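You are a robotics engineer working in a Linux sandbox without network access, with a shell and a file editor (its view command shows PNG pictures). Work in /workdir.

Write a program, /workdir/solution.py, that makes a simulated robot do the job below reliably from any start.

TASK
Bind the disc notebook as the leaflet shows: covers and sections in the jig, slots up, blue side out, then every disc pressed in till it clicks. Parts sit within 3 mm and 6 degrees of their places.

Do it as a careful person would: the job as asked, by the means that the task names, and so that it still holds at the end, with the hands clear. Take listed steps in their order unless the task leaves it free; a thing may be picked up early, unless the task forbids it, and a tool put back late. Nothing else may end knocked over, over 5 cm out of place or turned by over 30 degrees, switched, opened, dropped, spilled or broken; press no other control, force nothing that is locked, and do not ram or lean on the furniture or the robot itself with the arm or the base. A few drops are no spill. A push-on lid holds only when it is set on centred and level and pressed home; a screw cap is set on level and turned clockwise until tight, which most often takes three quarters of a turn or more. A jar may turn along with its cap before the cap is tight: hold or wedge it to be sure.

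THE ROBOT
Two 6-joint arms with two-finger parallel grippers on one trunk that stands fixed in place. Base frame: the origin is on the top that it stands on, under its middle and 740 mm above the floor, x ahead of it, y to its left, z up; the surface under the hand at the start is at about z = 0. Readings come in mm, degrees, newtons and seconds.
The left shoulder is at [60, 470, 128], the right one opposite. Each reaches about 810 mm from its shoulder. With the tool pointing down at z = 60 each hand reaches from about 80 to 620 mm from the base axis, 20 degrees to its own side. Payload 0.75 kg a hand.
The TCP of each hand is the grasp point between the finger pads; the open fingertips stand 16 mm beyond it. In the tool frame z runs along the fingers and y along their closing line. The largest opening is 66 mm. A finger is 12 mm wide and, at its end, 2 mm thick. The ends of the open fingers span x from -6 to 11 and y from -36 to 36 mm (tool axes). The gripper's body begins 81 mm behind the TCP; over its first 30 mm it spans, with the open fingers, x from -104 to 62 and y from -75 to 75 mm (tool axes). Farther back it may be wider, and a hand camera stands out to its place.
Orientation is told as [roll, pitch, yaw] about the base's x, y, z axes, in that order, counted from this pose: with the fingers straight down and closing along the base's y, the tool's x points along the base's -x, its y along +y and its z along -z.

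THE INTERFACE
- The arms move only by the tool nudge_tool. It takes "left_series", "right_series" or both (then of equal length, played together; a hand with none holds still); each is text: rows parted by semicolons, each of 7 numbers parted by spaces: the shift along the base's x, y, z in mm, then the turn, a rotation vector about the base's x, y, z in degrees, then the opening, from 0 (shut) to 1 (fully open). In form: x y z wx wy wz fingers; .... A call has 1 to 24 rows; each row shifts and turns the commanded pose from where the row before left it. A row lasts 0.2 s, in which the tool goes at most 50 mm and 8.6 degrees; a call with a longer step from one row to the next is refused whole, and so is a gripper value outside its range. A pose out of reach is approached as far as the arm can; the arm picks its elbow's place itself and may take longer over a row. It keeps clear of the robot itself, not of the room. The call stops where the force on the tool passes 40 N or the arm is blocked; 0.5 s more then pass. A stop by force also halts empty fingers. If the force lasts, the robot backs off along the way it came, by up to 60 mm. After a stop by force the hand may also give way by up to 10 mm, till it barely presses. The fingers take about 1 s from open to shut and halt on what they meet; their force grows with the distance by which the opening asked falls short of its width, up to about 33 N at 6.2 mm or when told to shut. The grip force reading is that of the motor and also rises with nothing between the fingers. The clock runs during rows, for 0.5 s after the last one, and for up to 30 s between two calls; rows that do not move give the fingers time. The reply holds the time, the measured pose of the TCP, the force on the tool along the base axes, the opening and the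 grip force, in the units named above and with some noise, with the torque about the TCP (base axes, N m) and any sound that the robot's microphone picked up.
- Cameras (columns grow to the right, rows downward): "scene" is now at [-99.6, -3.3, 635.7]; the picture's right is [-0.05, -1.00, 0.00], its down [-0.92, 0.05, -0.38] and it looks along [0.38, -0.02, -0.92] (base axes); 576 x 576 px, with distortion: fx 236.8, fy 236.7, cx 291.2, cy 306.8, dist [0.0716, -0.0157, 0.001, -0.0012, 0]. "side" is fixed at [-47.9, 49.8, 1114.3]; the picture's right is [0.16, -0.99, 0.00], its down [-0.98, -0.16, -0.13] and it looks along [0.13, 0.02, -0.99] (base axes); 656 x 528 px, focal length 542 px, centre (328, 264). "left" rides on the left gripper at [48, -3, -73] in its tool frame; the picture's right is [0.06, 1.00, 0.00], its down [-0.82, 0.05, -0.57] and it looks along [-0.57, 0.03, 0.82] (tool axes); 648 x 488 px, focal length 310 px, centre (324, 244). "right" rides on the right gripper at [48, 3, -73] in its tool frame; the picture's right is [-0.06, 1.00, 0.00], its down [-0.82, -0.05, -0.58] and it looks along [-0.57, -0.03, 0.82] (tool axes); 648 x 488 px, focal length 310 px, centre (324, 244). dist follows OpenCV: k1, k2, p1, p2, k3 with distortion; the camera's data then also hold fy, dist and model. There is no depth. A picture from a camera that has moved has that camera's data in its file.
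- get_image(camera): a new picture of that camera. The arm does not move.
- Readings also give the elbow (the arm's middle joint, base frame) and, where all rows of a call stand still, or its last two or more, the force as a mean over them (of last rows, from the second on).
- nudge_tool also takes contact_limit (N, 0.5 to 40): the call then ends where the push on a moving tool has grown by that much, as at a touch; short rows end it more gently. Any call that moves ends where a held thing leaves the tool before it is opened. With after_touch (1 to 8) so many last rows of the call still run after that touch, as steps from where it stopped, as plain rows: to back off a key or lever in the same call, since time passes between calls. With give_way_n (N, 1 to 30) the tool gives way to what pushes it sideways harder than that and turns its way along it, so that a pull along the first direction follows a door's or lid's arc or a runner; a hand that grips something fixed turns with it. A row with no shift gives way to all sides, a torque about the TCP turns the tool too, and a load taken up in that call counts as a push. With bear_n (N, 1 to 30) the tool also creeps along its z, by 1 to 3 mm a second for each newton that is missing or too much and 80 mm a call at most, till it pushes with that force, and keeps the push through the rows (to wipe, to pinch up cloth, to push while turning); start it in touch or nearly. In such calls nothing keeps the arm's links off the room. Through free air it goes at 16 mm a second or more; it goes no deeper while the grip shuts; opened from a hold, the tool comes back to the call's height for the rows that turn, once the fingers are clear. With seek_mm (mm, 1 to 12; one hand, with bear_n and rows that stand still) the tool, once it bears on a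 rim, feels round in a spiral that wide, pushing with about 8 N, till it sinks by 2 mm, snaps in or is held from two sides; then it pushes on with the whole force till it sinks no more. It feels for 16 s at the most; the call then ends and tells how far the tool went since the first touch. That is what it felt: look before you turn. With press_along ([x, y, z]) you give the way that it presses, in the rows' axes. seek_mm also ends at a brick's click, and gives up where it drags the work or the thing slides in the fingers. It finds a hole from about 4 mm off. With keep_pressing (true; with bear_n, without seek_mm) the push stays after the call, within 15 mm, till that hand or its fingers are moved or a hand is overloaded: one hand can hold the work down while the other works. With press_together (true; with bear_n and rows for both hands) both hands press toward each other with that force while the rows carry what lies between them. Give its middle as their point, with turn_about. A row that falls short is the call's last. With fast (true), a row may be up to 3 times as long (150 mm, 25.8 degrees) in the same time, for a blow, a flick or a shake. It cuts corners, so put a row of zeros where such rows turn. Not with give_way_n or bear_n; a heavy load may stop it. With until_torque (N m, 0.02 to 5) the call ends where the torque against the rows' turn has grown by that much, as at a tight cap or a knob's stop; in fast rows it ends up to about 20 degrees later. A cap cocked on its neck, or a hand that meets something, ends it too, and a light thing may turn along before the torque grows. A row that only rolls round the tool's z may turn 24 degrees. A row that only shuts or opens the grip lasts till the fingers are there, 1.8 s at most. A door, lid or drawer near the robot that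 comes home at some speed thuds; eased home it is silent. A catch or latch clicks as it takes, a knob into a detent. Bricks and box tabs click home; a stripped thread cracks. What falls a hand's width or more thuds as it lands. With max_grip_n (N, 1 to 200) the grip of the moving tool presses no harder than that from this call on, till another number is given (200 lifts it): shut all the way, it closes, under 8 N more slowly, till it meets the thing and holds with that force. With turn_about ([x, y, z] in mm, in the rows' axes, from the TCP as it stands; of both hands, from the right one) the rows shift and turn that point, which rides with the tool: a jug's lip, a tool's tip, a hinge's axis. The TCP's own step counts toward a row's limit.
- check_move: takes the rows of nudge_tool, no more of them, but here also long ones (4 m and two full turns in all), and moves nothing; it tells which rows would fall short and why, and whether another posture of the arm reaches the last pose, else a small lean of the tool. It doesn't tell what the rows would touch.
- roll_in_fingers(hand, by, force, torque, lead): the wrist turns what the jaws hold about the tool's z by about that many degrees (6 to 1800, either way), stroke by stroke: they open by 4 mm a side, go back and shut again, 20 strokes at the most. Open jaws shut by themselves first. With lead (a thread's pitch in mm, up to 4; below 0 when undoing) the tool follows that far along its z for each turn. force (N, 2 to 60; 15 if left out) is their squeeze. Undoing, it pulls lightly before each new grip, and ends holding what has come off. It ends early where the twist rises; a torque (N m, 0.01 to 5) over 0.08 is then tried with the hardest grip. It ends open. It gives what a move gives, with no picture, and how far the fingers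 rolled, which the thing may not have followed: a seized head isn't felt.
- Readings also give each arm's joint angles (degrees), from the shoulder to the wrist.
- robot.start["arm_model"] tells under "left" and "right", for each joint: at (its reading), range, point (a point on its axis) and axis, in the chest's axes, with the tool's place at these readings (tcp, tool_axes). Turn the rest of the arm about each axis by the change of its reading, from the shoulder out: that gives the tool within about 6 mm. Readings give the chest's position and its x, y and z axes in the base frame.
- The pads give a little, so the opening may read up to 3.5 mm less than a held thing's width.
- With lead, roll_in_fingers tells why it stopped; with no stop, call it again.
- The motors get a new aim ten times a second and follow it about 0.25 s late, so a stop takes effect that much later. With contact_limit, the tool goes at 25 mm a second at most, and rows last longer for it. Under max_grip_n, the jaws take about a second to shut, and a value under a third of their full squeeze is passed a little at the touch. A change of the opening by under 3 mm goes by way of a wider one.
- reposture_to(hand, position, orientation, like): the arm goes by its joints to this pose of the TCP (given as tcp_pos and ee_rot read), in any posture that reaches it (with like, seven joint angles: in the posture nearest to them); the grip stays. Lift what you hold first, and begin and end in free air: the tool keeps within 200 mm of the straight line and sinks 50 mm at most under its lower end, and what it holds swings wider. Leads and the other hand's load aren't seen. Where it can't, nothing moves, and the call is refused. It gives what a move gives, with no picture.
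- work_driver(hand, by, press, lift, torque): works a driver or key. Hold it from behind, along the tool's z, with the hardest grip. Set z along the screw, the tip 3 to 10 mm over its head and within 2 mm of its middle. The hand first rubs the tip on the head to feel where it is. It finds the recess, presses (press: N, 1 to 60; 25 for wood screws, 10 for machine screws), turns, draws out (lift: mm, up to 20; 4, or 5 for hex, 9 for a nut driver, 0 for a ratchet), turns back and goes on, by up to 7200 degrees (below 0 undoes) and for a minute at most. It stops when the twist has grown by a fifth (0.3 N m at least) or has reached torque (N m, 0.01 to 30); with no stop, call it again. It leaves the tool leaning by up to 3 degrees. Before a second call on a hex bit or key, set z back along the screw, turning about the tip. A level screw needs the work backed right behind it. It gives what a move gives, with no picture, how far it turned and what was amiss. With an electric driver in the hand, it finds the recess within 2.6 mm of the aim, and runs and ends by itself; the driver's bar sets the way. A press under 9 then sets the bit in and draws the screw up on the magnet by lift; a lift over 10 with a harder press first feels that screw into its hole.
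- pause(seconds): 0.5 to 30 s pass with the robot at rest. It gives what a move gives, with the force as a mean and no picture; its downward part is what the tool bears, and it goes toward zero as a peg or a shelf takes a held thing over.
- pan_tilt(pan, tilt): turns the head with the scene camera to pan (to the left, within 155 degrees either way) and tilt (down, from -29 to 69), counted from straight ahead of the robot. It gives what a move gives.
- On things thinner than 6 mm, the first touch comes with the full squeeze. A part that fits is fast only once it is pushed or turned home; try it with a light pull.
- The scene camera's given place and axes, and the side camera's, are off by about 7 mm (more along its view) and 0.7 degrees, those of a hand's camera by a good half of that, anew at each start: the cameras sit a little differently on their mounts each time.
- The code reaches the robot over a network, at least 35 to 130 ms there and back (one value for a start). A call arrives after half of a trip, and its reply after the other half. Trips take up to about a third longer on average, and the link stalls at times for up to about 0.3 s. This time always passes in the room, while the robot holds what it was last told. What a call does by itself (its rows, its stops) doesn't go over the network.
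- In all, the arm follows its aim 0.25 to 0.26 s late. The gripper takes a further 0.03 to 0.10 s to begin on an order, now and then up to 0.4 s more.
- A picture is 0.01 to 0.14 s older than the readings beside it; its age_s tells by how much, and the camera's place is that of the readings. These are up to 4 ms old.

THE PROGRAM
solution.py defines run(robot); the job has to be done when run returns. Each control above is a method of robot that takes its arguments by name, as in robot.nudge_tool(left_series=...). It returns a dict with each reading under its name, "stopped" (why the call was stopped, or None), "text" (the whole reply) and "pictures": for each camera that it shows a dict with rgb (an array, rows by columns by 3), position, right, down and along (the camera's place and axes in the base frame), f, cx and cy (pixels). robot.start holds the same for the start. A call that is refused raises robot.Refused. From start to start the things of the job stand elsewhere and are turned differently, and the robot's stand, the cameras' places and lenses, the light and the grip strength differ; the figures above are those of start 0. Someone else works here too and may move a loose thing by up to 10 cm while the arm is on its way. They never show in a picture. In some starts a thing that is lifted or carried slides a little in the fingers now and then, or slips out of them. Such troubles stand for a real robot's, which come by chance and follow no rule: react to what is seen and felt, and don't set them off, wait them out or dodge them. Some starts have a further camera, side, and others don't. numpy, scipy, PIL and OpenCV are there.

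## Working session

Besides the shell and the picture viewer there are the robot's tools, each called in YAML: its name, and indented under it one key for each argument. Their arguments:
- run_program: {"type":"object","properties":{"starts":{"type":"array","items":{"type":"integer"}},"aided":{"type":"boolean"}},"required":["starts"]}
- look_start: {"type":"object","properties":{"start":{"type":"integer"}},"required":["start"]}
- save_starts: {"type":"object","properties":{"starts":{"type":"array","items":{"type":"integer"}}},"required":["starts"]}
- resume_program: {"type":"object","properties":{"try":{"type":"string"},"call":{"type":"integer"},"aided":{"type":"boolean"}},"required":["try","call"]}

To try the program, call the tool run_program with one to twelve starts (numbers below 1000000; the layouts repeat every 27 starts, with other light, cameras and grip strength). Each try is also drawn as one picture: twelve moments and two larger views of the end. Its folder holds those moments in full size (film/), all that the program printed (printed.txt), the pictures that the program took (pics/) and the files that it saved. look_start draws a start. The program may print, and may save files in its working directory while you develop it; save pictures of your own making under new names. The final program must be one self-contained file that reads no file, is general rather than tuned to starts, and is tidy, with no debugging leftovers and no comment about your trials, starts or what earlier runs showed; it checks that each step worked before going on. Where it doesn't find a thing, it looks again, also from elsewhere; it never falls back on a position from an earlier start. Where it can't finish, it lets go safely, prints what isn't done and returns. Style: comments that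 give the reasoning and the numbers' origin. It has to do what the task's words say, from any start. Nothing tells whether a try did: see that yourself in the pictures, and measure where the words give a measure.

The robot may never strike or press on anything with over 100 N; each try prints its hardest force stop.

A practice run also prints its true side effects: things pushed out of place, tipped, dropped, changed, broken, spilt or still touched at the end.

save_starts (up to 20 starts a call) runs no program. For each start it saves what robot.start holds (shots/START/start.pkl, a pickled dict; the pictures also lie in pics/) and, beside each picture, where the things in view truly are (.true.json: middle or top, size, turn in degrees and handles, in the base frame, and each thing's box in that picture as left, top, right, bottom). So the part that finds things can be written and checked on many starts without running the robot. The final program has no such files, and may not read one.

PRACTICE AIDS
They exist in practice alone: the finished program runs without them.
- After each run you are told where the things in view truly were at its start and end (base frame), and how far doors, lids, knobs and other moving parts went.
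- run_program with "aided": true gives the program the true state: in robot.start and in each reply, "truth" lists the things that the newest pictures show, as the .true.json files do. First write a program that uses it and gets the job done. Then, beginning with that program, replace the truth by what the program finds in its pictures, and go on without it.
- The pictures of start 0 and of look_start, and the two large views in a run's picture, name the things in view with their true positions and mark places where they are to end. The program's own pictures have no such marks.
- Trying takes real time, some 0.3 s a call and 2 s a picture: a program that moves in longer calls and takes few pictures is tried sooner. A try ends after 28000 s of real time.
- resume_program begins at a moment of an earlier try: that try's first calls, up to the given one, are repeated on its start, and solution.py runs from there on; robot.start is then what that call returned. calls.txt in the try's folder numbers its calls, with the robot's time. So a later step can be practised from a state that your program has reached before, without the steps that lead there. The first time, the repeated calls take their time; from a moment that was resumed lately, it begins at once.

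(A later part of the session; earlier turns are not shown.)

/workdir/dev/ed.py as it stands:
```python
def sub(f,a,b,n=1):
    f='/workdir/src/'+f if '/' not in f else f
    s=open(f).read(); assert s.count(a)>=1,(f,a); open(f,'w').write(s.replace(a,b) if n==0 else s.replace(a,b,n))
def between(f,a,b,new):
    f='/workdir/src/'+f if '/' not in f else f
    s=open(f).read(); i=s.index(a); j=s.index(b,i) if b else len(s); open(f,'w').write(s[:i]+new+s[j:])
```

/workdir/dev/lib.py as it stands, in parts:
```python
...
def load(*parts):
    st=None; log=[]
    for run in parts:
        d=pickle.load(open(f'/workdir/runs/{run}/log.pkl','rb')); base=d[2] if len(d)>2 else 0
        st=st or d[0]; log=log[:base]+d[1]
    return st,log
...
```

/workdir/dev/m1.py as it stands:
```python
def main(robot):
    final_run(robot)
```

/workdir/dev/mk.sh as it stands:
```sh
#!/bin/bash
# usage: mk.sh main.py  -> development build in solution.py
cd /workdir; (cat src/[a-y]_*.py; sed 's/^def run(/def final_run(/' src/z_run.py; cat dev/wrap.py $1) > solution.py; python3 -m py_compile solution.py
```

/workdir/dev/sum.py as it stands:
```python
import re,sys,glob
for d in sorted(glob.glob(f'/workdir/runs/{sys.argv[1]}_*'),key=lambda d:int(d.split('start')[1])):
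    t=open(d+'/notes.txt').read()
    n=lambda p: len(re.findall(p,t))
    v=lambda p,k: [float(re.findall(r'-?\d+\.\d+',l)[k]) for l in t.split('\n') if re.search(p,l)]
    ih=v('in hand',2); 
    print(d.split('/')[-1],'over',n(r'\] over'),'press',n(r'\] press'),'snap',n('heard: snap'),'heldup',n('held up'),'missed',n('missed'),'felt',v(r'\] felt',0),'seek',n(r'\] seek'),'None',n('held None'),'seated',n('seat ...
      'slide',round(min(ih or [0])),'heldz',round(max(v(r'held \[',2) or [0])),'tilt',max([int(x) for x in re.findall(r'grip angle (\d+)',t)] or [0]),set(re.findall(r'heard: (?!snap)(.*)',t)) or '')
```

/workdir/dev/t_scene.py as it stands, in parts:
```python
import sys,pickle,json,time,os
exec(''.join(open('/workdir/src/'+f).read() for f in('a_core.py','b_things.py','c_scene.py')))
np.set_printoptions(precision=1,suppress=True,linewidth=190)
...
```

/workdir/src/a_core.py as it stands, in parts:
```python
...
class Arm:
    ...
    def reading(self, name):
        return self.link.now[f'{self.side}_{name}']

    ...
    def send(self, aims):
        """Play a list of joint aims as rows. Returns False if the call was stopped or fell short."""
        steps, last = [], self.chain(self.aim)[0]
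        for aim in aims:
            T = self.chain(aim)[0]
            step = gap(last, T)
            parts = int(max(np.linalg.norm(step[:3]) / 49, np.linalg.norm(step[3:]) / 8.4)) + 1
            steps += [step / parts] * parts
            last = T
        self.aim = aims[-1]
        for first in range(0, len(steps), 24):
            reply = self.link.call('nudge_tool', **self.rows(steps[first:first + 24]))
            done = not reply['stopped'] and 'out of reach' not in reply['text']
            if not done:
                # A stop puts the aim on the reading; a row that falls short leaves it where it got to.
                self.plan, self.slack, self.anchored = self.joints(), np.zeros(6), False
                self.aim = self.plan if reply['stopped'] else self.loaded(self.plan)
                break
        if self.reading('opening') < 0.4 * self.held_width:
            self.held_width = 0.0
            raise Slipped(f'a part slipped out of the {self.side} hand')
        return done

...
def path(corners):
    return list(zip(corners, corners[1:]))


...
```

run_program:
  starts: [45,46,48,50,51,52,53,32,39,40,28,44]
  aided: false

```text
start 45: the program ran to its end; ended at 776 s after 433 calls; force stops 0; side effects: none; picture: runs/022_start45/film.png
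truly, at the start (base frame, mm): black back cover middle [70.0, 224.0, 62.0], turned -74.0 degrees; yellow leaf section middle [114.0, 237.0, 62.0], turned -74.0 degrees; white leaf section middle [201.0, 261.0, 62.0], turned -74.0 degrees; pink leaf section middle [28.0, 212.0, 62.0], turned -74.0 degrees; blue front cover middle [159.0, 249.0, 62.0], turned -74.0 degrees; binding disc middle [42.0, -200.0, 32.0], turned -102.0 degrees; binding disc middle [34.0, -239.0, 32.0], turned -102.0 degrees; binding disc middle [26.0, -278.0, 32.0], turned -102.0 degrees; binding disc middle [17.0, -318.0, 32.0], turned -102.0 degrees; binding disc middle [106.0, -234.0, 32.0], turned -102.0 degrees; binding disc middle [98.0, -273.0, 32.0], turned -102.0 degrees; binding disc middle [90.0, -312.0, 32.0], turned -102.0 degrees; disc notebook leaflet middle [469.0, -118.0, 133.0], turned -106.0 degrees; left clip middle [540.0, -453.0, 64.0], turned to -0.0 degrees (shut 0.0, open 100.0); sheet rack middle [114.0, 237.0, 21.0], turned -74.0 degrees; disc stand middle [63.0, -266.0, 11.0], turned -102.0 degrees
truly, at the end (base frame, mm): black back cover middle [215.0, -50.0, 62.0], turned -90.0 degrees; yellow leaf section middle [211.0, -50.0, 62.0], turned -90.0 degrees; white leaf section middle [204.0, -50.0, 62.0], turned -90.0 degrees; pink leaf section middle [198.0, -50.0, 62.0], turned -90.0 degrees; blue front cover middle [194.0, -50.0, 62.0], turned -90.0 degrees; binding disc middle [204.0, -125.0, 120.0], turned -90.0 degrees; binding disc middle [204.0, 0.0, 120.0], turned -90.0 degrees; binding disc middle [204.0, -50.0, 120.0], turned -90.0 degrees; binding disc middle [204.0, -100.0, 120.0], turned -90.0 degrees; binding disc middle [204.0, 25.0,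 120.0], turned -90.0 degrees; binding disc middle [204.0, -25.0, 120.0], turned -90.0 degrees; binding disc middle [204.0, -75.0, 120.0], turned -90.0 degrees; left clip middle [540.0, -453.0, 64.0], turned to -0.0 degrees (shut 0.0, open 100.0); sheet rack middle [114.0, 237.0, 21.0], turned -74.0 degrees; box lid middle [560.0, -550.0, 78.0], turned -78.0 degrees; pen pot middle [560.0, 470.0, 49.0], turned -90.0 degrees
truly, parts that move: left clip turns from 0 (shut) to 100 (open) degrees: -0 at the start, -0 to -0 on the way, -0 at the end
The notebook is bound: five sheets in order, blue side out, and seven discs clicked in.

start 46: the program ran to its end; ended at 778 s after 430 calls; force stops 0; side effects: none; picture: runs/022_start46/film.png
truly, at the start (base frame, mm): black back cover middle [106.0, 210.0, 62.0], turned -64.0 degrees; yellow leaf section middle [147.0, 231.0, 62.0], turned -64.0 degrees; white leaf section middle [228.0, 270.0, 62.0], turned -64.0 degrees; pink leaf section middle [67.0, 191.0, 62.0], turned -64.0 degrees; blue front cover middle [189.0, 251.0, 62.0], turned -64.0 degrees; binding disc middle [50.0, -214.0, 32.0], turned -112.0 degrees; binding disc middle [35.0, -251.0, 32.0], turned -112.0 degrees; binding disc middle [20.0, -288.0, 32.0], turned -112.0 degrees; binding disc middle [5.0, -325.0, 32.0], turned -112.0 degrees; binding disc middle [108.0, -258.0, 32.0], turned -112.0 degrees; binding disc middle [93.0, -295.0, 32.0], turned -112.0 degrees; binding disc middle [78.0, -333.0, 32.0], turned -112.0 degrees; disc notebook leaflet middle [432.0, -33.0, 133.0], turned -83.0 degrees; sheet rack middle [147.0, 231.0, 21.0], turned -64.0 degrees; disc stand middle [59.0, -282.0, 11.0], turned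 -112.0 degrees; left clip middle [540.0, -453.0, 64.0], turned to -0.0 degrees (shut 0.0, open 100.0)
truly, at the end (base frame, mm): black back cover middle [215.0, -50.0, 62.0], turned -90.0 degrees; yellow leaf section middle [210.0, -50.0, 62.0], turned -90.0 degrees; white leaf section middle [204.0, -50.0, 62.0], turned -90.0 degrees; pink leaf section middle [198.0, -50.0, 62.0], turned -90.0 degrees; blue front cover middle [194.0, -50.0, 62.0], turned -90.0 degrees; binding disc middle [204.0, -125.0, 120.0], turned -90.0 degrees; binding disc middle [204.0, 25.0, 120.0], turned -90.0 degrees; binding disc middle [204.0, -25.0, 120.0], turned -90.0 degrees; binding disc middle [204.0, -75.0, 120.0], turned -90.0 degrees; binding disc middle [204.0, 0.0, 120.0], turned -90.0 degrees; binding disc middle [204.0, -50.0, 120.0], turned -90.0 degrees; binding disc middle [204.0, -100.0, 120.0], turned -90.0 degrees; sheet rack middle [147.0, 230.0, 21.0], turned -64.0 degrees; left clip middle [540.0, -453.0, 64.0], turned to -0.0 degrees (shut 0.0, open 100.0); box lid middle [560.0, -550.0, 78.0], turned -78.0 degrees; pen pot middle [560.0, 470.0, 49.0], turned -90.0 degrees
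truly, parts that move: left clip turns from 0 (shut) to 100 (open) degrees: -0 at the start, -0 to -0 on the way, -0 at the end
The notebook is bound: five sheets in order, blue side out, and seven discs clicked in.

start 48: the program ran to its end; ended at 808 s after 446 calls; force stops 0; side effects: none; picture: runs/022_start48/film.png
truly, at the start (base frame, mm): black back cover middle [70.0, 256.0, 62.0], turned -83.0 degrees; yellow leaf section middle [117.0, 262.0, 62.0], turned -83.0 degrees; white leaf section middle [206.0, 272.0, 62.0], turned -83.0 degrees; pink leaf section middle [27.0, 251.0, 62.0], turned -83.0 degrees; blue front cover middle [163.0, 267.0, 62.0], turned -83.0 degrees; binding disc middle [161.0, -234.0, 32.0], turned -126.0 degrees; binding disc middle [138.0, -267.0, 32.0], turned -126.0 degrees; binding disc middle [114.0, -300.0, 32.0], turned -126.0 degrees; binding disc middle [91.0, -332.0, 32.0], turned -126.0 degrees; binding disc middle [206.0, -291.0, 32.0], turned -126.0 degrees; binding disc middle [183.0, -324.0, 32.0], turned -126.0 degrees; binding disc middle [160.0, -357.0, 32.0], turned -126.0 degrees; disc notebook leaflet middle [429.0, -28.0, 133.0], turned -87.0 degrees; disc stand middle [154.0, -303.0, 11.0], turned -126.0 degrees; sheet rack middle [117.0, 262.0, 21.0], turned -83.0 degrees; left clip middle [490.0, -403.0, 64.0], turned to -0.0 degrees (shut 0.0, open 100.0)
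truly, at the end (base frame, mm): black back cover middle [165.0, 1.0, 62.0], turned -90.0 degrees; yellow leaf section middle [161.0, 1.0, 62.0], turned -90.0 degrees; white leaf section middle [154.0, 0.0, 62.0], turned -90.0 degrees; pink leaf section middle [148.0, 0.0, 62.0], turned -90.0 degrees; blue front cover middle [144.0, 0.0, 62.0], turned -90.0 degrees; binding disc middle [154.0, -75.0, 120.0], turned -90.0 degrees; binding disc middle [154.0, 50.0, 120.0], turned -90.0 degrees; binding disc middle [154.0, 0.0, 120.0], turned -90.0 degrees; binding disc middle [154.0, -50.0, 120.0], turned -90.0 degrees; binding disc middle [154.0, 75.0, 120.0], turned -90.0 degrees; binding disc middle [154.0, 25.0, 120.0], turned -90.0 degrees; binding disc middle [154.0, -25.0, 120.0], turned -90.0 degrees; left clip middle [490.0, -403.0, 64.0], turned to -0.0 degrees (shut 0.0, open 100.0); disc stand middle [161.0, -290.0, 11.0], turned -120.0 degrees; box lid middle [510.0, -500.0, 78.0], turned -78.0 degrees; sheet rack middle [117.0, 262.0, 21.0], turned -83.0 degrees
truly, parts that move: left clip turns from 0 (shut) to 100 (open) degrees: -0 at the start, -0 to -0 on the way, -0 at the end
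The notebook is bound: five sheets in order, blue side out, and seven discs clicked in.

start 50: the program ran to its end; ended at 835 s after 463 calls; force stops 0; side effects: none; picture: runs/022_start50/film.png
truly, at the start (base frame, mm): black back cover middle [64.0, 213.0, 62.0], turned -59.0 degrees; yellow leaf section middle [104.0, 237.0, 62.0], turned -59.0 degrees; white leaf section middle [181.0, 283.0, 62.0], turned -59.0 degrees; pink leaf section middle [27.0, 191.0, 62.0], turned -59.0 degrees; blue front cover middle [144.0, 261.0, 62.0], turned -59.0 degrees; binding disc middle [197.0, -226.0, 32.0], turned -92.0 degrees; binding disc middle [196.0, -266.0, 32.0], turned -92.0 degrees; binding disc middle [195.0, -306.0, 32.0], turned -92.0 degrees; binding disc middle [194.0, -346.0, 32.0], turned -92.0 degrees; binding disc middle [267.0, -248.0, 32.0], turned -92.0 degrees; binding disc middle [266.0, -288.0, 32.0], turned -92.0 degrees; binding disc middle [264.0, -328.0, 32.0], turned -92.0 degrees; disc notebook leaflet middle [460.0, -167.0, 133.0], turned -75.0 degrees; disc stand middle [229.0, -287.0, 11.0], turned -92.0 degrees; left clip middle [539.0, -453.0, 64.0], turned to -0.0 degrees (shut 0.0, open 100.0); box lid middle [560.0, -550.0, 78.0], turned -78.0 degrees
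truly, at the end (base frame, mm): black back cover middle [217.0, -50.0, 62.0], turned -90.0 degrees; yellow leaf section middle [210.0, -50.0, 62.0], turned -90.0 degrees; white leaf section middle [204.0, -50.0, 62.0], turned -90.0 degrees; pink leaf section middle [198.0, -50.0, 62.0], turned -90.0 degrees; blue front cover middle [194.0, -50.0, 62.0], turned -90.0 degrees; binding disc middle [204.0, 25.0, 120.0], turned -90.0 degrees; binding disc middle [204.0, -50.0, 120.0], turned -90.0 degrees; binding disc middle [204.0, -75.0, 120.0], turned -90.0 degrees; binding disc middle [204.0, -100.0, 120.0], turned -90.0 degrees; binding disc middle [204.0, -125.0, 120.0], turned -90.0 degrees; binding disc middle [204.0, 0.0, 120.0], turned -90.0 degrees; binding disc middle [204.0, -25.0, 120.0], turned -90.0 degrees; disc stand middle [229.0, -285.0, 11.0], turned -92.0 degrees; left clip middle [539.0, -453.0, 64.0], turned to -0.0 degrees (shut 0.0, open 100.0); sheet rack middle [103.0, 237.0, 21.0], turned -59.0 degrees; box lid middle [560.0, -550.0, 78.0], turned -78.0 degrees
truly, parts that move: left clip turns from 0 (shut) to 100 (open) degrees: -0 at the start, -0 to -0 on the way, -0 at the end
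The notebook is bound: five sheets in order, blue side out, and seven discs clicked in.

start 51: the program ran to its end; ended at 885 s after 468 calls; force stops 0; side effects: none; picture: runs/022_start51/film.png
truly, at the start (base frame, mm): black back cover middle [45.0, 194.0, 62.0], turned -81.0 degrees; yellow leaf section middle [91.0, 202.0, 62.0], turned -81.0 degrees; white leaf section middle [180.0, 215.0, 62.0], turned -81.0 degrees; pink leaf section middle [2.0, 188.0, 62.0], turned -81.0 degrees; blue front cover middle [137.0, 209.0, 62.0], turned -81.0 degrees; binding disc middle [59.0, -202.0, 32.0], turned -72.0 degrees; binding disc middle [71.0, -240.0, 32.0], turned -72.0 degrees; binding disc middle [84.0, -278.0, 32.0], turned -72.0 degrees; binding disc middle [96.0, -316.0, 32.0], turned -72.0 degrees; binding disc middle [132.0, -199.0, 32.0], turned -72.0 degrees; binding disc middle [144.0, -237.0, 32.0], turned -72.0 degrees; binding disc middle [156.0, -275.0, 32.0], turned -72.0 degrees; disc notebook leaflet middle [458.0, 18.0, 133.0], turned -88.0 degrees; disc stand middle [110.0, -248.0, 11.0], turned -72.0 degrees; sheet rack middle [91.0, 202.0, 21.0], turned -81.0 degrees; left clip middle [539.0, -453.0, 64.0], turned to -0.0 degrees (shut 0.0, open 100.0)
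truly, at the end (base frame, mm): black back cover middle [216.0, -50.0, 62.0], turned -90.0 degrees; yellow leaf section middle [212.0, -50.0, 62.0], turned -90.0 degrees; white leaf section middle [206.0, -50.0, 62.0], turned -90.0 degrees; pink leaf section middle [199.0, -50.0, 62.0], turned -90.0 degrees; blue front cover middle [194.0, -50.0, 62.0], turned -90.0 degrees; binding disc middle [206.0, 25.0, 120.0], turned -90.0 degrees; binding disc middle [206.0, -25.0, 120.0], turned -90.0 degrees; binding disc middle [206.0, -75.0, 120.0], turned -90.0 degrees; binding disc middle [206.0, -100.0, 120.0], turned -90.0 degrees; binding disc middle [206.0, -125.0, 120.0], turned -90.0 degrees; binding disc middle [206.0, 0.0, 120.0], turned -90.0 degrees; binding disc middle [206.0, -50.0, 120.0], turned -90.0 degrees; left clip middle [539.0, -453.0, 64.0], turned to -0.0 degrees (shut 0.0, open 100.0); disc stand middle [106.0, -243.0, 11.0], turned -74.0 degrees; box lid middle [560.0, -550.0, 78.0], turned -78.0 degrees; pen pot middle [560.0, 470.0, 49.0], turned -90.0 degrees
truly, parts that move: left clip turns from 0 (shut) to 100 (open) degrees: -0 at the start, -0 to -0 on the way, -0 at the end
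The notebook is bound: five sheets in order, blue side out, and seven discs clicked in.

start 52: the program ran to its end; ended at 737 s after 416 calls; force stops 0; side effects: none; picture: runs/022_start52/film.png
truly, at the start (base frame, mm): black back cover middle [47.0, 282.0, 62.0], turned -109.0 degrees; yellow leaf section middle [91.0, 266.0, 62.0], turned -109.0 degrees; white leaf section middle [176.0, 237.0, 62.0], turned -109.0 degrees; pink leaf section middle [-1.0, 276.0, 62.0], turned -109.0 degrees; blue front cover middle [135.0, 251.0, 62.0], turned -109.0 degrees; binding disc middle [48.0, -192.0, 32.0], turned -123.0 degrees; binding disc middle [27.0, -226.0, 32.0], turned -123.0 degrees; binding disc middle [5.0, -260.0, 32.0], turned -123.0 degrees; binding disc middle [-16.0, -293.0, 32.0], turned -123.0 degrees; binding disc middle [96.0, -247.0, 32.0], turned -123.0 degrees; binding disc middle [75.0, -280.0, 32.0], turned -123.0 degrees; binding disc middle [53.0, -314.0, 32.0], turned -123.0 degrees; box lid middle [510.0, -500.0, 78.0], turned -78.0 degrees; left clip middle [489.0, -403.0, 64.0], turned to -0.0 degrees (shut 0.0, open 100.0); disc notebook leaflet middle [422.0, 76.0, 133.0], turned -101.0 degrees; clip box middle [510.0, -500.0, 38.0], turned -78.0 degrees
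truly, at the end (base frame, mm): black back cover middle [165.0, 0.0, 62.0], turned -90.0 degrees; yellow leaf section middle [160.0, 0.0, 62.0], turned -90.0 degrees; white leaf section middle [154.0, 0.0, 62.0], turned -90.0 degrees; pink leaf section middle [148.0, 0.0, 62.0], turned -90.0 degrees; blue front cover middle [144.0, 0.0, 62.0], turned -90.0 degrees; binding disc middle [154.0, -75.0, 120.0], turned -90.0 degrees; binding disc middle [154.0, 75.0, 120.0], turned -90.0 degrees; binding disc middle [154.0, 25.0, 120.0], turned -90.0 degrees; binding disc middle [154.0, 0.0, 120.0], turned -90.0 degrees; binding disc middle [154.0, 50.0, 120.0], turned -90.0 degrees; binding disc middle [154.0, -25.0, 120.0], turned -90.0 degrees; binding disc middle [154.0, -50.0, 120.0], turned -90.0 degrees; left clip middle [489.0, -403.0, 64.0], turned to -0.0 degrees (shut 0.0, open 100.0); box lid middle [510.0, -500.0, 78.0], turned -78.0 degrees; pen pot middle [510.0, 520.0, 49.0], turned -90.0 degrees; clip box middle [510.0, -500.0, 38.0], turned -78.0 degrees
truly, parts that move: left clip turns from 0 (shut) to 100 (open) degrees: -0 at the start, -0 to -0 on the way, -0 at the end
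The notebook is bound: five sheets in order, blue side out, and seven discs clicked in.

start 53: the program ran to its end; ended at 824 s after 461 calls; force stops 0; side effects: none; picture: runs/022_start53/film.png
truly, at the start (base frame, mm): black back cover middle [144.0, 226.0, 62.0], turned -98.0 degrees; yellow leaf section middle [190.0, 220.0, 62.0], turned -98.0 degrees; white leaf section middle [279.0, 208.0, 62.0], turned -98.0 degrees; pink leaf section middle [101.0, 232.0, 62.0], turned -98.0 degrees; blue front cover middle [236.0, 214.0, 62.0], turned -98.0 degrees; binding disc middle [152.0, -224.0, 32.0], turned -91.0 degrees; binding disc middle [151.0, -264.0, 32.0], turned -91.0 degrees; binding disc middle [150.0, -304.0, 32.0], turned -91.0 degrees; binding disc middle [149.0, -344.0, 32.0], turned -91.0 degrees; binding disc middle [221.0, -246.0, 32.0], turned -91.0 degrees; binding disc middle [220.0, -286.0, 32.0], turned -91.0 degrees; binding disc middle [219.0, -326.0, 32.0], turned -91.0 degrees; disc notebook leaflet middle [426.0, -99.0, 133.0], turned -88.0 degrees; sheet rack middle [190.0, 220.0, 21.0], turned -98.0 degrees; disc stand middle [184.0, -285.0, 11.0], turned -91.0 degrees; left clip middle [539.0, -453.0, 64.0], turned to -0.0 degrees (shut 0.0, open 100.0)
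truly, at the end (base frame, mm): black back cover middle [217.0, -50.0, 62.0], turned -90.0 degrees; yellow leaf section middle [210.0, -50.0, 62.0], turned -90.0 degrees; white leaf section middle [204.0, -50.0, 62.0], turned -90.0 degrees; pink leaf section middle [198.0, -50.0, 62.0], turned -90.0 degrees; blue front cover middle [194.0, -50.0, 62.0], turned -90.0 degrees; binding disc middle [204.0, 25.0, 120.0], turned -90.0 degrees; binding disc middle [204.0, -25.0, 120.0], turned -90.0 degrees; binding disc middle [204.0, -75.0, 120.0], turned -90.0 degrees; binding disc middle [204.0, -100.0, 120.0], turned -90.0 degrees; binding disc middle [204.0, -125.0, 120.0], turned -90.0 degrees; binding disc middle [204.0, 0.0, 120.0], turned -90.0 degrees; binding disc middle [204.0, -50.0, 120.0], turned -90.0 degrees; disc stand middle [190.0, -265.0, 11.0], turned -94.0 degrees; left clip middle [539.0, -453.0, 64.0], turned to -0.0 degrees (shut 0.0, open 100.0); sheet rack middle [189.0, 221.0, 21.0], turned -98.0 degrees; box lid middle [560.0, -550.0, 78.0], turned -78.0 degrees
truly, parts that move: left clip turns from 0 (shut) to 100 (open) degrees: -0 at the start, -0 to -0 on the way, -0 at the end
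The notebook is bound: five sheets in order, blue side out, and seven discs clicked in.

start 32: the program ran to its end; ended at 743 s after 413 calls; force stops 0; side effects: none; picture: runs/022_start32/film.png
truly, at the start (base frame, mm): black back cover middle [99.0, 255.0, 62.0], turned -77.0 degrees; yellow leaf section middle [144.0, 265.0, 62.0], turned -77.0 degrees; white leaf section middle [232.0, 285.0, 62.0], turned -77.0 degrees; pink leaf section middle [56.0, 246.0, 62.0], turned -77.0 degrees; blue front cover middle [190.0, 275.0, 62.0], turned -77.0 degrees; binding disc middle [-25.0, -210.0, 32.0], turned -58.0 degrees; binding disc middle [-4.0, -244.0, 32.0], turned -58.0 degrees; binding disc middle [17.0, -278.0, 32.0], turned -58.0 degrees; binding disc middle [38.0, -312.0, 32.0], turned -58.0 degrees; binding disc middle [45.0, -190.0, 32.0], turned -58.0 degrees; binding disc middle [66.0, -224.0, 32.0], turned -58.0 degrees; binding disc middle [87.0, -258.0, 32.0], turned -58.0 degrees; disc notebook leaflet middle [407.0, 18.0, 133.0], turned -91.0 degrees; sheet rack middle [144.0, 265.0, 21.0], turned -77.0 degrees; left clip middle [490.0, -403.0, 64.0], turned to -0.0 degrees (shut 0.0, open 100.0); pen pot middle [510.0, 520.0, 49.0], turned -90.0 degrees
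truly, at the end (base frame, mm): black back cover middle [165.0, 0.0, 62.0], turned -90.0 degrees; yellow leaf section middle [161.0, 0.0, 62.0], turned -90.0 degrees; white leaf section middle [155.0, 0.0, 62.0], turned -90.0 degrees; pink leaf section middle [148.0, 0.0, 62.0], turned -90.0 degrees; blue front cover middle [144.0, 0.0, 62.0], turned -90.0 degrees; binding disc middle [155.0, 75.0, 120.0], turned -90.0 degrees; binding disc middle [155.0, 25.0, 120.0], turned -90.0 degrees; binding disc middle [155.0, -25.0, 120.0], turned -90.0 degrees; binding disc middle [155.0, -50.0, 120.0], turned -90.0 degrees; binding disc middle [155.0, -75.0, 120.0], turned -90.0 degrees; binding disc middle [155.0, 50.0, 120.0], turned -90.0 degrees; binding disc middle [155.0, 0.0, 120.0], turned -90.0 degrees; left clip middle [490.0, -403.0, 64.0], turned to -0.0 degrees (shut 0.0, open 100.0); box lid middle [510.0, -500.0, 78.0], turned -78.0 degrees; sheet rack middle [144.0, 265.0, 21.0], turned -77.0 degrees; pen pot middle [510.0, 520.0, 49.0], turned -90.0 degrees
truly, parts that move: left clip turns from 0 (shut) to 100 (open) degrees: -0 at the start, -0 to -0 on the way, -0 at the end
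The notebook is bound: five sheets in order, blue side out, and seven discs clicked in.

start 39: the program ran to its end; ended at 765 s after 425 calls; force stops 0; side effects: none; picture: runs/022_start39/film.png
truly, at the start (base frame, mm): black back cover middle [149.0, -234.0, 62.0], turned 97.0 degrees; yellow leaf section middle [103.0, -239.0, 62.0], turned 97.0 degrees; white leaf section middle [13.0, -250.0, 62.0], turned 97.0 degrees; pink leaf section middle [192.0, -229.0, 62.0], turned 97.0 degrees; blue front cover middle [57.0, -245.0, 62.0], turned 97.0 degrees; binding disc middle [161.0, 242.0, 32.0], turned 89.0 degrees; binding disc middle [161.0, 282.0, 32.0], turned 89.0 degrees; binding disc middle [161.0, 322.0, 32.0], turned 89.0 degrees; binding disc middle [162.0, 362.0, 32.0], turned 89.0 degrees; binding disc middle [91.0, 263.0, 32.0], turned 89.0 degrees; binding disc middle [91.0, 303.0, 32.0], turned 89.0 degrees; binding disc middle [92.0, 343.0, 32.0], turned 89.0 degrees; disc stand middle [127.0, 302.0, 11.0], turned 89.0 degrees; sheet rack middle [103.0, -239.0, 21.0], turned 97.0 degrees
truly, at the end (base frame, mm): black back cover middle [84.0, 50.0, 62.0], turned 90.0 degrees; yellow leaf section middle [88.0, 50.0, 62.0], turned 90.0 degrees; white leaf section middle [94.0, 50.0, 62.0], turned 90.0 degrees; pink leaf section middle [102.0, 50.0, 62.0], turned 90.0 degrees; blue front cover middle [106.0, 50.0, 62.0], turned 90.0 degrees; binding disc middle [94.0, 125.0, 120.0], turned 90.0 degrees; binding disc middle [94.0, -25.0, 120.0], turned 90.0 degrees; binding disc middle [94.0, 25.0, 120.0], turned 90.0 degrees; binding disc middle [94.0, 75.0, 120.0], turned 90.0 degrees; binding disc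 middle [94.0, 0.0, 120.0], turned 90.0 degrees; binding disc middle [94.0, 50.0, 120.0], turned 90.0 degrees; binding disc middle [94.0, 100.0, 120.0], turned 90.0 degrees; disc stand middle [142.0, 285.0, 11.0], turned 89.0 degrees; sheet rack middle [102.0, -239.0, 21.0], turned 97.0 degrees
truly, parts that move: left clip turns from 0 (shut) to 100 (open) degrees: -0 at the start, -0 to -0 on the way, -0 at the end
The notebook is bound: five sheets in order, blue side out, and seven discs clicked in.

start 40: the program ran to its end; ended at 856 s after 469 calls; force stops 0; side effects: none; picture: runs/022_start40/film.png
truly, at the start (base frame, mm): black back cover middle [94.0, 230.0, 62.0], turned -79.0 degrees; yellow leaf section middle [139.0, 238.0, 62.0], turned -79.0 degrees; white leaf section middle [228.0, 255.0, 62.0], turned -79.0 degrees; pink leaf section middle [51.0, 222.0, 62.0], turned -79.0 degrees; blue front cover middle [185.0, 247.0, 62.0], turned -79.0 degrees; binding disc middle [37.0, -128.0, 32.0], turned -97.0 degrees; binding disc middle [32.0, -168.0, 32.0], turned -97.0 degrees; binding disc middle [27.0, -207.0, 32.0], turned -97.0 degrees; binding disc middle [22.0, -247.0, 32.0], turned -97.0 degrees; binding disc middle [104.0, -156.0, 32.0], turned -97.0 degrees; binding disc middle [99.0, -196.0, 32.0], turned -97.0 degrees; binding disc middle [94.0, -236.0, 32.0], turned -97.0 degrees; disc notebook leaflet middle [449.0, 36.0, 133.0], turned -71.0 degrees; pen pot middle [560.0, 470.0, 49.0], turned -90.0 degrees; sheet rack middle [139.0, 238.0, 21.0], turned -79.0 degrees; disc stand middle [63.0, -191.0, 11.0], turned -97.0 degrees
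truly, at the end (base frame, mm): black back cover middle [217.0, -50.0, 62.0], turned -90.0 degrees; yellow leaf section middle [210.0, -50.0, 62.0], turned -90.0 degrees; white leaf section middle [204.0, -50.0, 62.0], turned -90.0 degrees; pink leaf section middle [198.0, -50.0, 62.0], turned -90.0 degrees; blue front cover middle [194.0, -50.0, 62.0], turned -90.0 degrees; binding disc middle [204.0, -125.0, 120.0], turned -90.0 degrees; binding disc middle [204.0, 0.0, 120.0], turned -90.0 degrees; binding disc middle [204.0, -50.0, 120.0], turned -90.0 degrees; binding disc middle [204.0, -100.0, 120.0], turned -90.0 degrees; binding disc middle [204.0, 25.0, 120.0], turned -90.0 degrees; binding disc middle [204.0, -25.0, 120.0], turned -90.0 degrees; binding disc middle [204.0, -75.0, 120.0], turned -90.0 degrees; sheet rack middle [139.0, 238.0, 21.0], turned -79.0 degrees; left clip middle [539.0, -453.0, 64.0], turned to -0.0 degrees (shut 0.0, open 100.0); box lid middle [560.0, -550.0, 78.0], turned -78.0 degrees; pen pot middle [560.0, 470.0, 49.0], turned -90.0 degrees
truly, parts that move: left clip turns from 0 (shut) to 100 (open) degrees: -0 at the start, -0 to -0 on the way, -0 at the end
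The notebook is bound: five sheets in order, blue side out, and seven discs clicked in.

start 28: the program ran to its end; ended at 760 s after 429 calls; force stops 0; side effects: none; picture: runs/022_start28/film.png
truly, at the start (base frame, mm): black back cover middle [41.0, 176.0, 62.0], turned -61.0 degrees; yellow leaf section middle [82.0, 199.0, 62.0], turned -61.0 degrees; white leaf section middle [161.0, 242.0, 62.0], turned -61.0 degrees; pink leaf section middle [3.0, 156.0, 62.0], turned -61.0 degrees; blue front cover middle [122.0, 221.0, 62.0], turned -61.0 degrees; binding disc middle [241.0, -262.0, 32.0], turned -108.0 degrees; binding disc middle [229.0, -300.0, 32.0], turned -108.0 degrees; binding disc middle [217.0, -338.0, 32.0], turned -108.0 degrees; binding disc middle [205.0, -376.0, 32.0], turned -108.0 degrees; binding disc middle [301.0, -302.0, 32.0], turned -108.0 degrees; binding disc middle [289.0, -340.0, 32.0], turned -108.0 degrees; binding disc middle [277.0, -378.0, 32.0], turned -108.0 degrees; pen pot middle [510.0, 470.0, 49.0], turned -90.0 degrees; left clip middle [490.0, -453.0, 64.0], turned to -0.0 degrees (shut 0.0, open 100.0); disc stand middle [255.0, -329.0, 11.0], turned -108.0 degrees; box lid middle [510.0, -550.0, 78.0], turned -78.0 degrees
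truly, at the end (base frame, mm): black back cover middle [167.0, -50.0, 62.0], turned -90.0 degrees; yellow leaf section middle [160.0, -49.0, 62.0], turned -90.0 degrees; white leaf section middle [154.0, -50.0, 62.0], turned -90.0 degrees; pink leaf section middle [148.0, -50.0, 62.0], turned -90.0 degrees; blue front cover middle [144.0, -50.0, 62.0], turned -90.0 degrees; binding disc middle [154.0, 25.0, 120.0], turned -90.0 degrees; binding disc middle [154.0, -25.0, 120.0], turned -90.0 degrees; binding disc middle [154.0, -75.0, 120.0], turned -90.0 degrees; binding disc middle [154.0, -100.0, 120.0], turned -90.0 degrees; binding disc middle [154.0, -125.0, 120.0], turned -90.0 degrees; binding disc middle [154.0, 0.0, 120.0], turned -90.0 degrees; binding disc middle [154.0, -50.0, 120.0], turned -90.0 degrees; disc stand middle [255.0, -328.0, 11.0], turned -108.0 degrees; left clip middle [490.0, -453.0, 64.0], turned to -0.0 degrees (shut 0.0, open 100.0); box lid middle [510.0, -550.0, 78.0], turned -78.0 degrees; pen pot middle [510.0, 470.0, 49.0], turned -90.0 degrees
truly, parts that move: left clip turns from 0 (shut) to 100 (open) degrees: -0 at the start, -0 to -0 on the way, -0 at the end
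[167] STOP stopped in row 9 (left hand): the held thing left the tool; the commanded pose is now the measured one
The notebook is bound: five sheets in order, blue side out, and seven discs clicked in.

start 44: the program ran to its end; ended at 793 s after 445 calls; force stops 0; side effects: none; picture: runs/022_start44/film.png
truly, at the start (base frame, mm): black back cover middle [38.0, 217.0, 62.0], turned -98.0 degrees; yellow leaf section middle [84.0, 211.0, 62.0], turned -98.0 degrees; white leaf section middle [173.0, 198.0, 62.0], turned -98.0 degrees; pink leaf section middle [-5.0, 223.0, 62.0], turned -98.0 degrees; blue front cover middle [130.0, 204.0, 62.0], turned -98.0 degrees; binding disc middle [9.0, -207.0, 32.0], turned -103.0 degrees; binding disc middle [0.0, -246.0, 32.0], turned -103.0 degrees; binding disc middle [-9.0, -285.0, 32.0], turned -103.0 degrees; binding disc middle [-18.0, -324.0, 32.0], turned -103.0 degrees; binding disc middle [73.0, -242.0, 32.0], turned -103.0 degrees; binding disc middle [64.0, -281.0, 32.0], turned -103.0 degrees; binding disc middle [55.0, -320.0, 32.0], turned -103.0 degrees; disc notebook leaflet middle [353.0, 10.0, 133.0], turned -94.0 degrees; sheet rack middle [84.0, 211.0, 21.0], turned -98.0 degrees; left clip middle [439.0, -453.0, 64.0], turned to -0.0 degrees (shut 0.0, open 100.0); box lid middle [460.0, -550.0, 78.0], turned -78.0 degrees
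truly, at the end (base frame, mm): black back cover middle [116.0, -50.0, 62.0], turned -90.0 degrees; yellow leaf section middle [112.0, -50.0, 62.0], turned -90.0 degrees; white leaf section middle [106.0, -50.0, 62.0], turned -90.0 degrees; pink leaf section middle [99.0, -50.0, 62.0], turned -90.0 degrees; blue front cover middle [95.0, -50.0, 62.0], turned -90.0 degrees; binding disc middle [106.0, -125.0, 120.0], turned -90.0 degrees; binding disc middle [106.0, 25.0, 120.0], turned -90.0 degrees; binding disc middle [106.0, -25.0, 120.0], turned -90.0 degrees; binding disc middle [106.0, -75.0, 120.0], turned -90.0 degrees; binding disc middle [106.0, 0.0, 120.0], turned -90.0 degrees; binding disc middle [106.0, -50.0, 120.0], turned -90.0 degrees; binding disc middle [106.0, -100.0, 120.0], turned -90.0 degrees; left clip middle [439.0, -453.0, 64.0], turned to -0.0 degrees (shut 0.0, open 100.0); box lid middle [460.0, -550.0, 78.0], turned -78.0 degrees; pen pot middle [460.0, 470.0, 49.0], turned -90.0 degrees; clip box middle [460.0, -550.0, 38.0], turned -78.0 degrees
truly, parts that move: left clip turns from 0 (shut) to 100 (open) degrees: -0 at the start, -0 to -0 on the way, -0 at the end
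The notebook is bound: five sheets in order, blue side out, and seven discs clicked in.
```

```bash
cd /workdir; python3 dev/sum.py 022; sed -n 45,75p runs/022_start28/notes.txt; grep -h "\] check" runs/022_*/notes.txt
```

```text
022_start28 over 7 press 7 snap 7 heldup 0 missed 0 felt [] seek 0 None 0 seated 5 pack 8 STOP 1 REF 0 reach 0 slide -2 heldz 16 tilt 7 
022_start32 over 7 press 7 snap 7 heldup 0 missed 0 felt [] seek 0 None 0 seated 5 pack 8 STOP 0 REF 0 reach 0 slide -1 heldz 19 tilt 7 
022_start39 over 7 press 7 snap 7 heldup 0 missed 0 felt [] seek 0 None 0 seated 5 pack 8 STOP 0 REF 0 reach 0 slide -4 heldz 16 tilt 0 
022_start40 over 7 press 7 snap 7 heldup 0 missed 0 felt [110.65, 110.85] seek 0 None 0 seated 7 pack 8 STOP 0 REF 0 reach 0 slide -5 heldz 14 tilt 0 
022_start44 over 7 press 7 snap 7 heldup 0 missed 0 felt [] seek 0 None 0 seated 5 pack 8 STOP 0 REF 0 reach 0 slide -3 heldz 17 tilt 7 
022_start45 over 7 press 7 snap 7 heldup 0 missed 0 felt [] seek 0 None 0 seated 5 pack 8 STOP 0 REF 0 reach 0 slide -1 heldz 18 tilt 12 
022_start46 over 7 press 7 snap 7 heldup 0 missed 0 felt [] seek 0 None 0 seated 5 pack 8 STOP 0 REF 0 reach 0 slide -3 heldz 16 tilt 7 
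022_start48 over 8 press 9 snap 7 heldup 0 missed 0 felt [] seek 0 None 0 seated 5 pack 9 STOP 0 REF 0 reach 0 slide -3 heldz 18 tilt 7 
022_start50 over 7 press 7 snap 7 heldup 0 missed 0 felt [] seek 0 None 0 seated 5 pack 8 STOP 0 REF 0 reach 0 slide -1 heldz 18 tilt 0 
022_start51 over 7 press 7 snap 7 heldup 0 missed 0 felt [] seek 0 None 0 seated 5 pack 8 STOP 0 REF 0 reach 0 slide -5 heldz 17 tilt 7 
022_start52 over 7 press 7 snap 7 heldup 0 missed 0 felt [] seek 0 None 0 seated 5 pack 8 STOP 0 REF 0 reach 0 slide -3 heldz 16 tilt 7 
022_start53 over 7 press 7 snap 7 heldup 0 missed 0 felt [] seek 0 None 0 seated 5 pack 8 STOP 0 REF 0 reach 0 slide -1 heldz 17 tilt 7 
[122] white [ 0.02  0.05  0.04  0.03 -0.13 -0.03] 0.97 1.0
[125] last look [ 0.01  0.00  0.40 -0.01 -0.17  0.58] 0.71 1.0
[129] taken [ 0.79  0.16 -1.45  0.07  0.04  0.83] 5.2
[133] in hand [ 0.50  0.11  0.60  0.15 -0.25  0.35] 0.94
[139] in hand [-1.42  1.03  0.14  0.29  0.05  0.14] 0.97
[143] lowered [ 0.18  0.06  1.08 -0.31  0.00  0.36] [-0.7, -1.9, 3.2] 39.84
[152] pinch 13.5 [-0.78  0.50 -0.54  0.39  0.27 -0.46]
[155] seated 2.3 113.55 0.83 True
[155] CHECKPOINT white wall 273 sim 256.0
[159] rack [ 78.73 195.93 112.33] 118.55 0.79
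[159] pink [-0.03  0.01 -0.01  0.22 -0.10 -0.04] 0.89 1.0
[162] last look [ 0.63  0.34  0.65 -0.05 -0.00 -0.01] 0.86 1.0
[166] taken [ 0.33  0.08 -1.34  0.14 -0.26  0.33] 5.2
[167] STOP stopped in row 9 (left hand): the held thing left the tool; the commanded pose is now the measured one
[167] slipped
[174] rack [ 75.95 201.79 112.25] 118.48 0.65
[174] pink [-0.00  0.05  0.08  0.27 -0.09  0.02] 0.87 1.0
[177] last look [ 0.31  0.17  0.74 -0.11  0.01  0.25] 0.82 0.83
[181] taken [-1.51  0.59 -2.14  0.03 -0.05 -0.05] 5.2
[184] in hand [-1.02  0.13 -1.57  0.13 -0.51  0.49] 0.85
[190] in hand [-1.23  1.03  0.13  0.25 -0.06  0.22] 0.95
[196] lowered [ 0.64 -0.31  0.14  0.07 -0.20  0.25] [-0.7, 0.0, 2.5] 36.7
[206] pinch 19.5 [-1.44 -0.09 -1.31 -0.07  0.27 -0.21]
[209] seated 2.76 114.28 0.82 True
[209] CHECKPOINT pink wall 397 sim 350.3
[213] rack [ 77.63 197.13 112.47] 118.55 0.86
[213] blue [-0.13 -0.04  0.14  0.18 -0.06 -0.01] 0.84 0.94
[216] last look [ 0.49  0.27  0.21  0.96 -1.85  0.12] 0.76 0.83
[220] taken [-0.41  0.13 -2.07  0.26 -0.37  0.07] 1.3
[223] in hand [ 0.19  0.18 -1.70  0.10 -0.35  0.63] 0.98
[229] in hand [-1.24  1.16  0.32  0.14 -0.09  0.33] 0.94
[426] check [0.94 0.94 0.97 0.91 0.93 0.89 0.83]
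[410] check [0.91 0.92 0.87 0.88 0.88 0.89 0.93]
[422] check [0.98 0.99 0.89 0.85 0.88 0.83 0.87]
[466] check [0.93 0.97 0.97 0.97 0.96 0.95 0.93]
[442] check [0.96 0.96 0.98 0.99 0.96 0.95 0.94]
[430] check [0.91 0.87 0.88 0.89 0.89 0.87 0.87]
[427] check [0.90 0.90 0.90 0.88 0.88 0.86 0.88]
[443] check [0.92 0.93 0.90 0.91 0.93 0.92 0.94]
[460] check [0.87 0.81 0.87 0.91 0.88 0.94 0.93]
[465] check [0.94 0.95 0.89 0.93 0.93 0.91 0.95]
[413] check [0.90 0.89 0.85 0.87 0.86 0.85 0.86]
[458] check [0.87 0.83 0.83 0.83 0.85 0.92 0.95]
```

View /workdir/runs/022_start28/film.png

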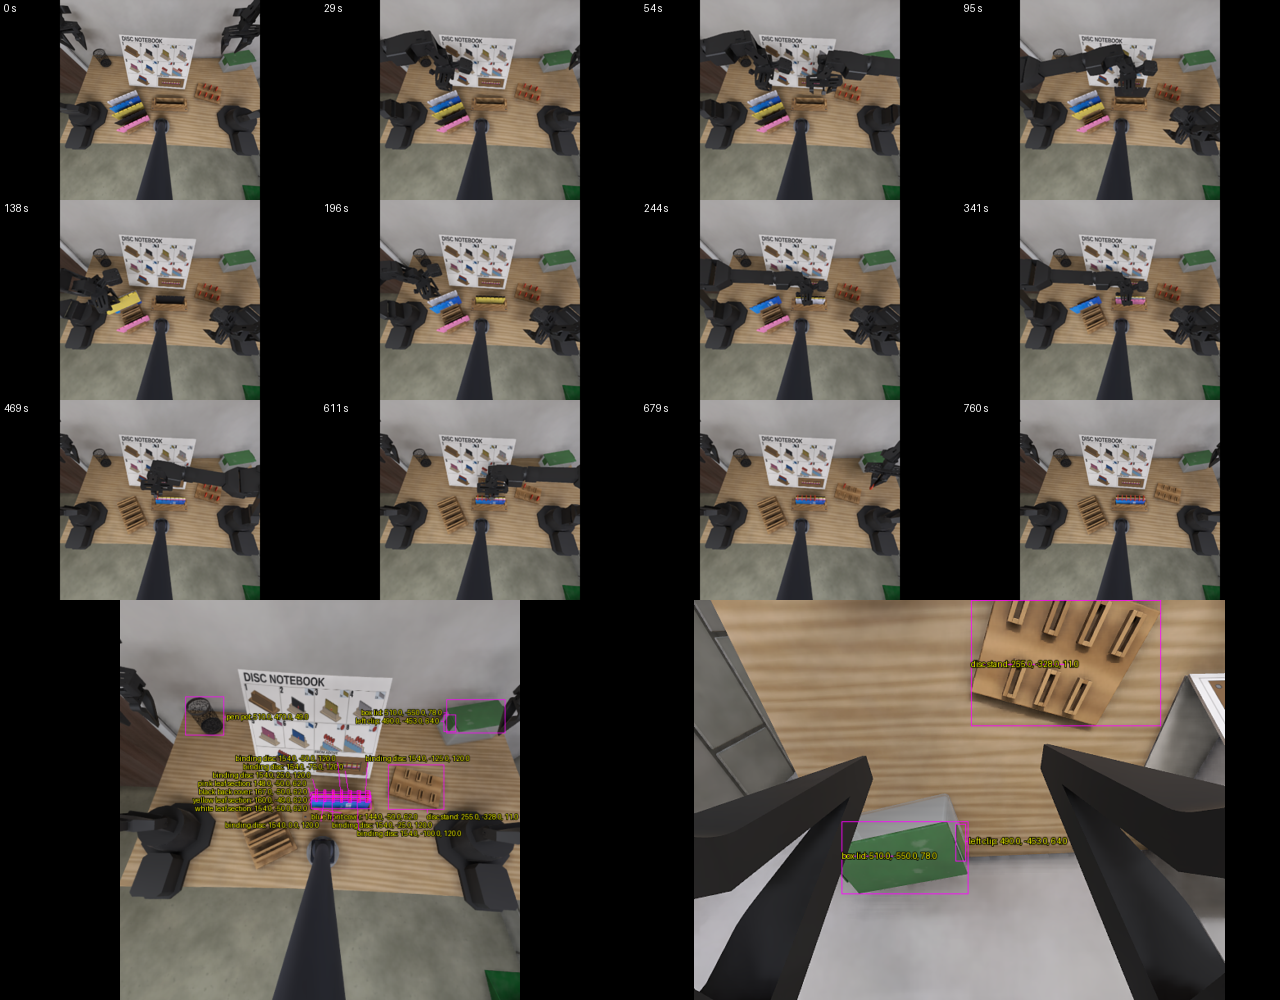

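```bash
cd /workdir; grep -H -B3 "left the tool" runs/0*/notes.txt | cut -c1-220; cat > /tmp/a.py <<'E'
exec(open('/workdir/dev/lib.py').read())
for d in sorted(glob.glob('runs/0[12]*')):
    if not os.path.exists(d+'/notes.txt') or 'left the tool' not in open(d+'/notes.txt').read(): continue
    st,log=load(d[5:])
    for i,(n,k,r) in enumerate(log):
        if 'left the tool' in str(r.get('stopped')):
            s='left' if 'left_series' in k else 'right'
            prev=[x[2] for x in log[:i] if 'left_tcp_pos' in x[2]][-1]
            print(d,i+1,r['stopped'][:40],'from',prev[s+'_tcp_pos'],prev['time_s'],'to',r[s+'_tcp_pos'],r['time_s'],r[s+'_opening'],r.get('heard'),len(k[s+'_series'].split(';')))
            print('   ',np.array([[float(v) for v in row.split()[:3]] for row in k[s+'_series'].split(';')]).cumsum(0)[:,2].round())
E
python3 /tmp/a.py
```

```text
runs/020_start4/notes.txt-[55] black [ 0.80  1.44  6.00 -0.82 -0.46 -0.36] 0.67 0.55
runs/020_start4/notes.txt-[58] last look [-0.45 -0.27  0.20 -0.63  1.01  0.32] 0.86 0.83
runs/020_start4/notes.txt-[61] taken [ 0.01  1.81 -0.26 -0.31  0.26 -0.40] 1.9
runs/020_start4/notes.txt:[63] STOP stopped in row 7 (left hand): the held thing left the tool; the commanded pose is now the measured one
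--
runs/020_start5/notes.txt-[345] held None pack [0.60 2.10] 0.98
runs/020_start5/notes.txt-[351] over [ 1.49  1.75 18.83]
runs/020_start5/notes.txt-[352] press [ 5.84  3.10 14.11] [2.5, 9.7, 19.4]
runs/020_start5/notes.txt:[353] STOP stopped in row 8 (right hand): the held thing left the tool; the commanded pose is now the measured one
--
runs/020_start9/notes.txt-[396] last look [-0.61 -0.37 -0.07  1.73 -1.06  0.55] 0.64 0.8
runs/020_start9/notes.txt-[399] taken [ 0.69 -1.53 -0.25  0.01 -0.12 -0.46] 4.0
runs/020_start9/notes.txt-[400] slid [ 0.00 12.00  0.00] [ 0.65 -3.51 -0.15 -0.41 -0.21 -0.57] [-0.1, -8.0, 2.8]
runs/020_start9/notes.txt:[402] STOP stopped in row 20 (right hand): the held thing left the tool; the commanded pose is now the measured one
--
runs/022_start28/notes.txt-[159] pink [-0.03  0.01 -0.01  0.22 -0.10 -0.04] 0.89 1.0
runs/022_start28/notes.txt-[162] last look [ 0.63  0.34  0.65 -0.05 -0.00 -0.01] 0.86 1.0
runs/022_start28/notes.txt-[166] taken [ 0.33  0.08 -1.34  0.14 -0.26  0.33] 5.2
runs/022_start28/notes.txt:[167] STOP stopped in row 9 (left hand): the held thing left the tool; the commanded pose is now the measured one
runs/020_start4 63 stopped in row 7 (left hand): the held t from [80.5, 168.4, 232.5] 88.1 to [155.3, 168.3, 220.7] 89.9 0.0 None 22
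    [ -8.00  -9.00 -16.00 -14.00 -15.00 -17.00 -18.00 -19.00 -19.00 -19.00 -20.00 -20.00 -21.00 -22.00 -23.00 -23.00 -24.00 -25.00 -25.00 -26.00 -26.00 -26.00]
runs/020_start5 353 stopped in row 8 (right hand): the held  from [155.4, 79.6, 145.6] 713.0 to [154.1, 72.8, 129.9] 715.2 0.0 None 8
    [-1.00 -3.00  2.00  7.00 12.00 16.00 18.00 18.00]
runs/020_start9 402 stopped in row 20 (right hand): the held from [124.5, -274.2, 170.4] 760.7 to [212.9, -0.9, 137.6] 765.5 0.0 None 20
    [ -7.00  -8.00  -9.00 -11.00 -12.00 -14.00 -15.00 -16.00 -17.00 -18.00 -19.00 -20.00 -21.00 -23.00 -25.00 -26.00 -28.00 -29.00 -30.00 -30.00]
runs/022_start28 167 stopped in row 9 (left hand): the held t from [-4.7, 147.1, 106.0] 273.1 to [-4.6, 147.2, 191.8] 275.3 0.0 None 11
    [ 22.00  36.00  50.00  59.00  67.00  81.00  98.00 115.00 128.00 136.00 136.00]
```

```bash
cd /workdir; cat > /tmp/e.py <<'E'
exec(open('/workdir/dev/ed.py').read())
sub('a_core.py',"        if self.reading('opening') < 0.4 * self.held_width:\n","        if self.reading('opening') < 0.4 * self.held_width or (self.held_width and 'left the tool' in reply['text']):\n")
E
python3 /tmp/e.py; dev/mk.sh dev/m1.py; python3 - <<'E'
exec(open('/workdir/dev/lib.py').read())
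st,log=load('022_start28'); print(log[166][2]['text'][:900])
E
grep -h "in hand" runs/021_start4/notes.txt | head -12
```

```text
time_s: 275.3
left_tcp_pos: [-4.6, 147.2, 191.8]
left_ee_rot: [0.6, -21.8, -65.7]
left_contact_force: [-0.5, -0.7, 2.7]
left_ft_torque: [0.04, 0.02, -0.05]
left_opening: 0.0
left_grip_force: 26.0
left_joint angles: [110.7, -15.1, 0.0, 115.8, -17.3, 65.0, 50.5]
left_elbow: [66.9, 488.9, 432.8]
right_tcp_pos: [-1.6, -253.5, 111.9]
right_ee_rot: [1.1, -25.2, 50.7]
right_contact_force: [0.0, 0.3, -1.0]
right_ft_torque: [-0.02, -0.01, -0.03]
right_opening: 66.0
right_grip_force: 0.0
right_joint angles: [127.1, -27.3, 0.0, 142.8, -28.1, 60.2, 89.4]
right_elbow: [111.0, -537.1, 422.0]
left joints allow a turn about the tool's z of: [220.0, -120.0]
chest position: [-0.2, 0.1, 128.1]
chest axes: [[1.0, 0.0, 0.0], [0.0, 1.0, 0.0], [0.0, 0.0, 1.0]]
head pan, tilt: [2.0, 68.8]
stopped in row 9 (left hand): the held thing left the tool; the commanded pose is now the measured one
[67] in hand [ 0.24  0.06 -2.12  0.03 -0.37  0.50] 0.82
[73] in hand [-1.78  0.37 -0.00  0.18  0.08  0.39] 0.83
[99] in hand [-0.60  0.09 -1.71  0.18  0.10  0.40] 0.98
[105] in hand [-0.40  0.88  0.05  0.21 -0.11  0.33] 0.98
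[140] in hand [ 0.10  0.22 -1.25 -0.08 -0.05  0.59] 0.99
[146] in hand [-1.01  1.03  0.20  0.25  0.10  0.45] 0.98
[177] in hand [-1.28  0.17 -2.03  0.02  0.18  0.41] 0.99
[183] in hand [-0.33  0.80  0.31  0.23 -0.00  0.34] 0.98
[215] in hand [-1.19  0.12  0.64  0.35  0.60  0.45] 1.0
[221] in hand [-0.18  0.49 -0.06  0.12 -0.11  0.44] 0.97
```

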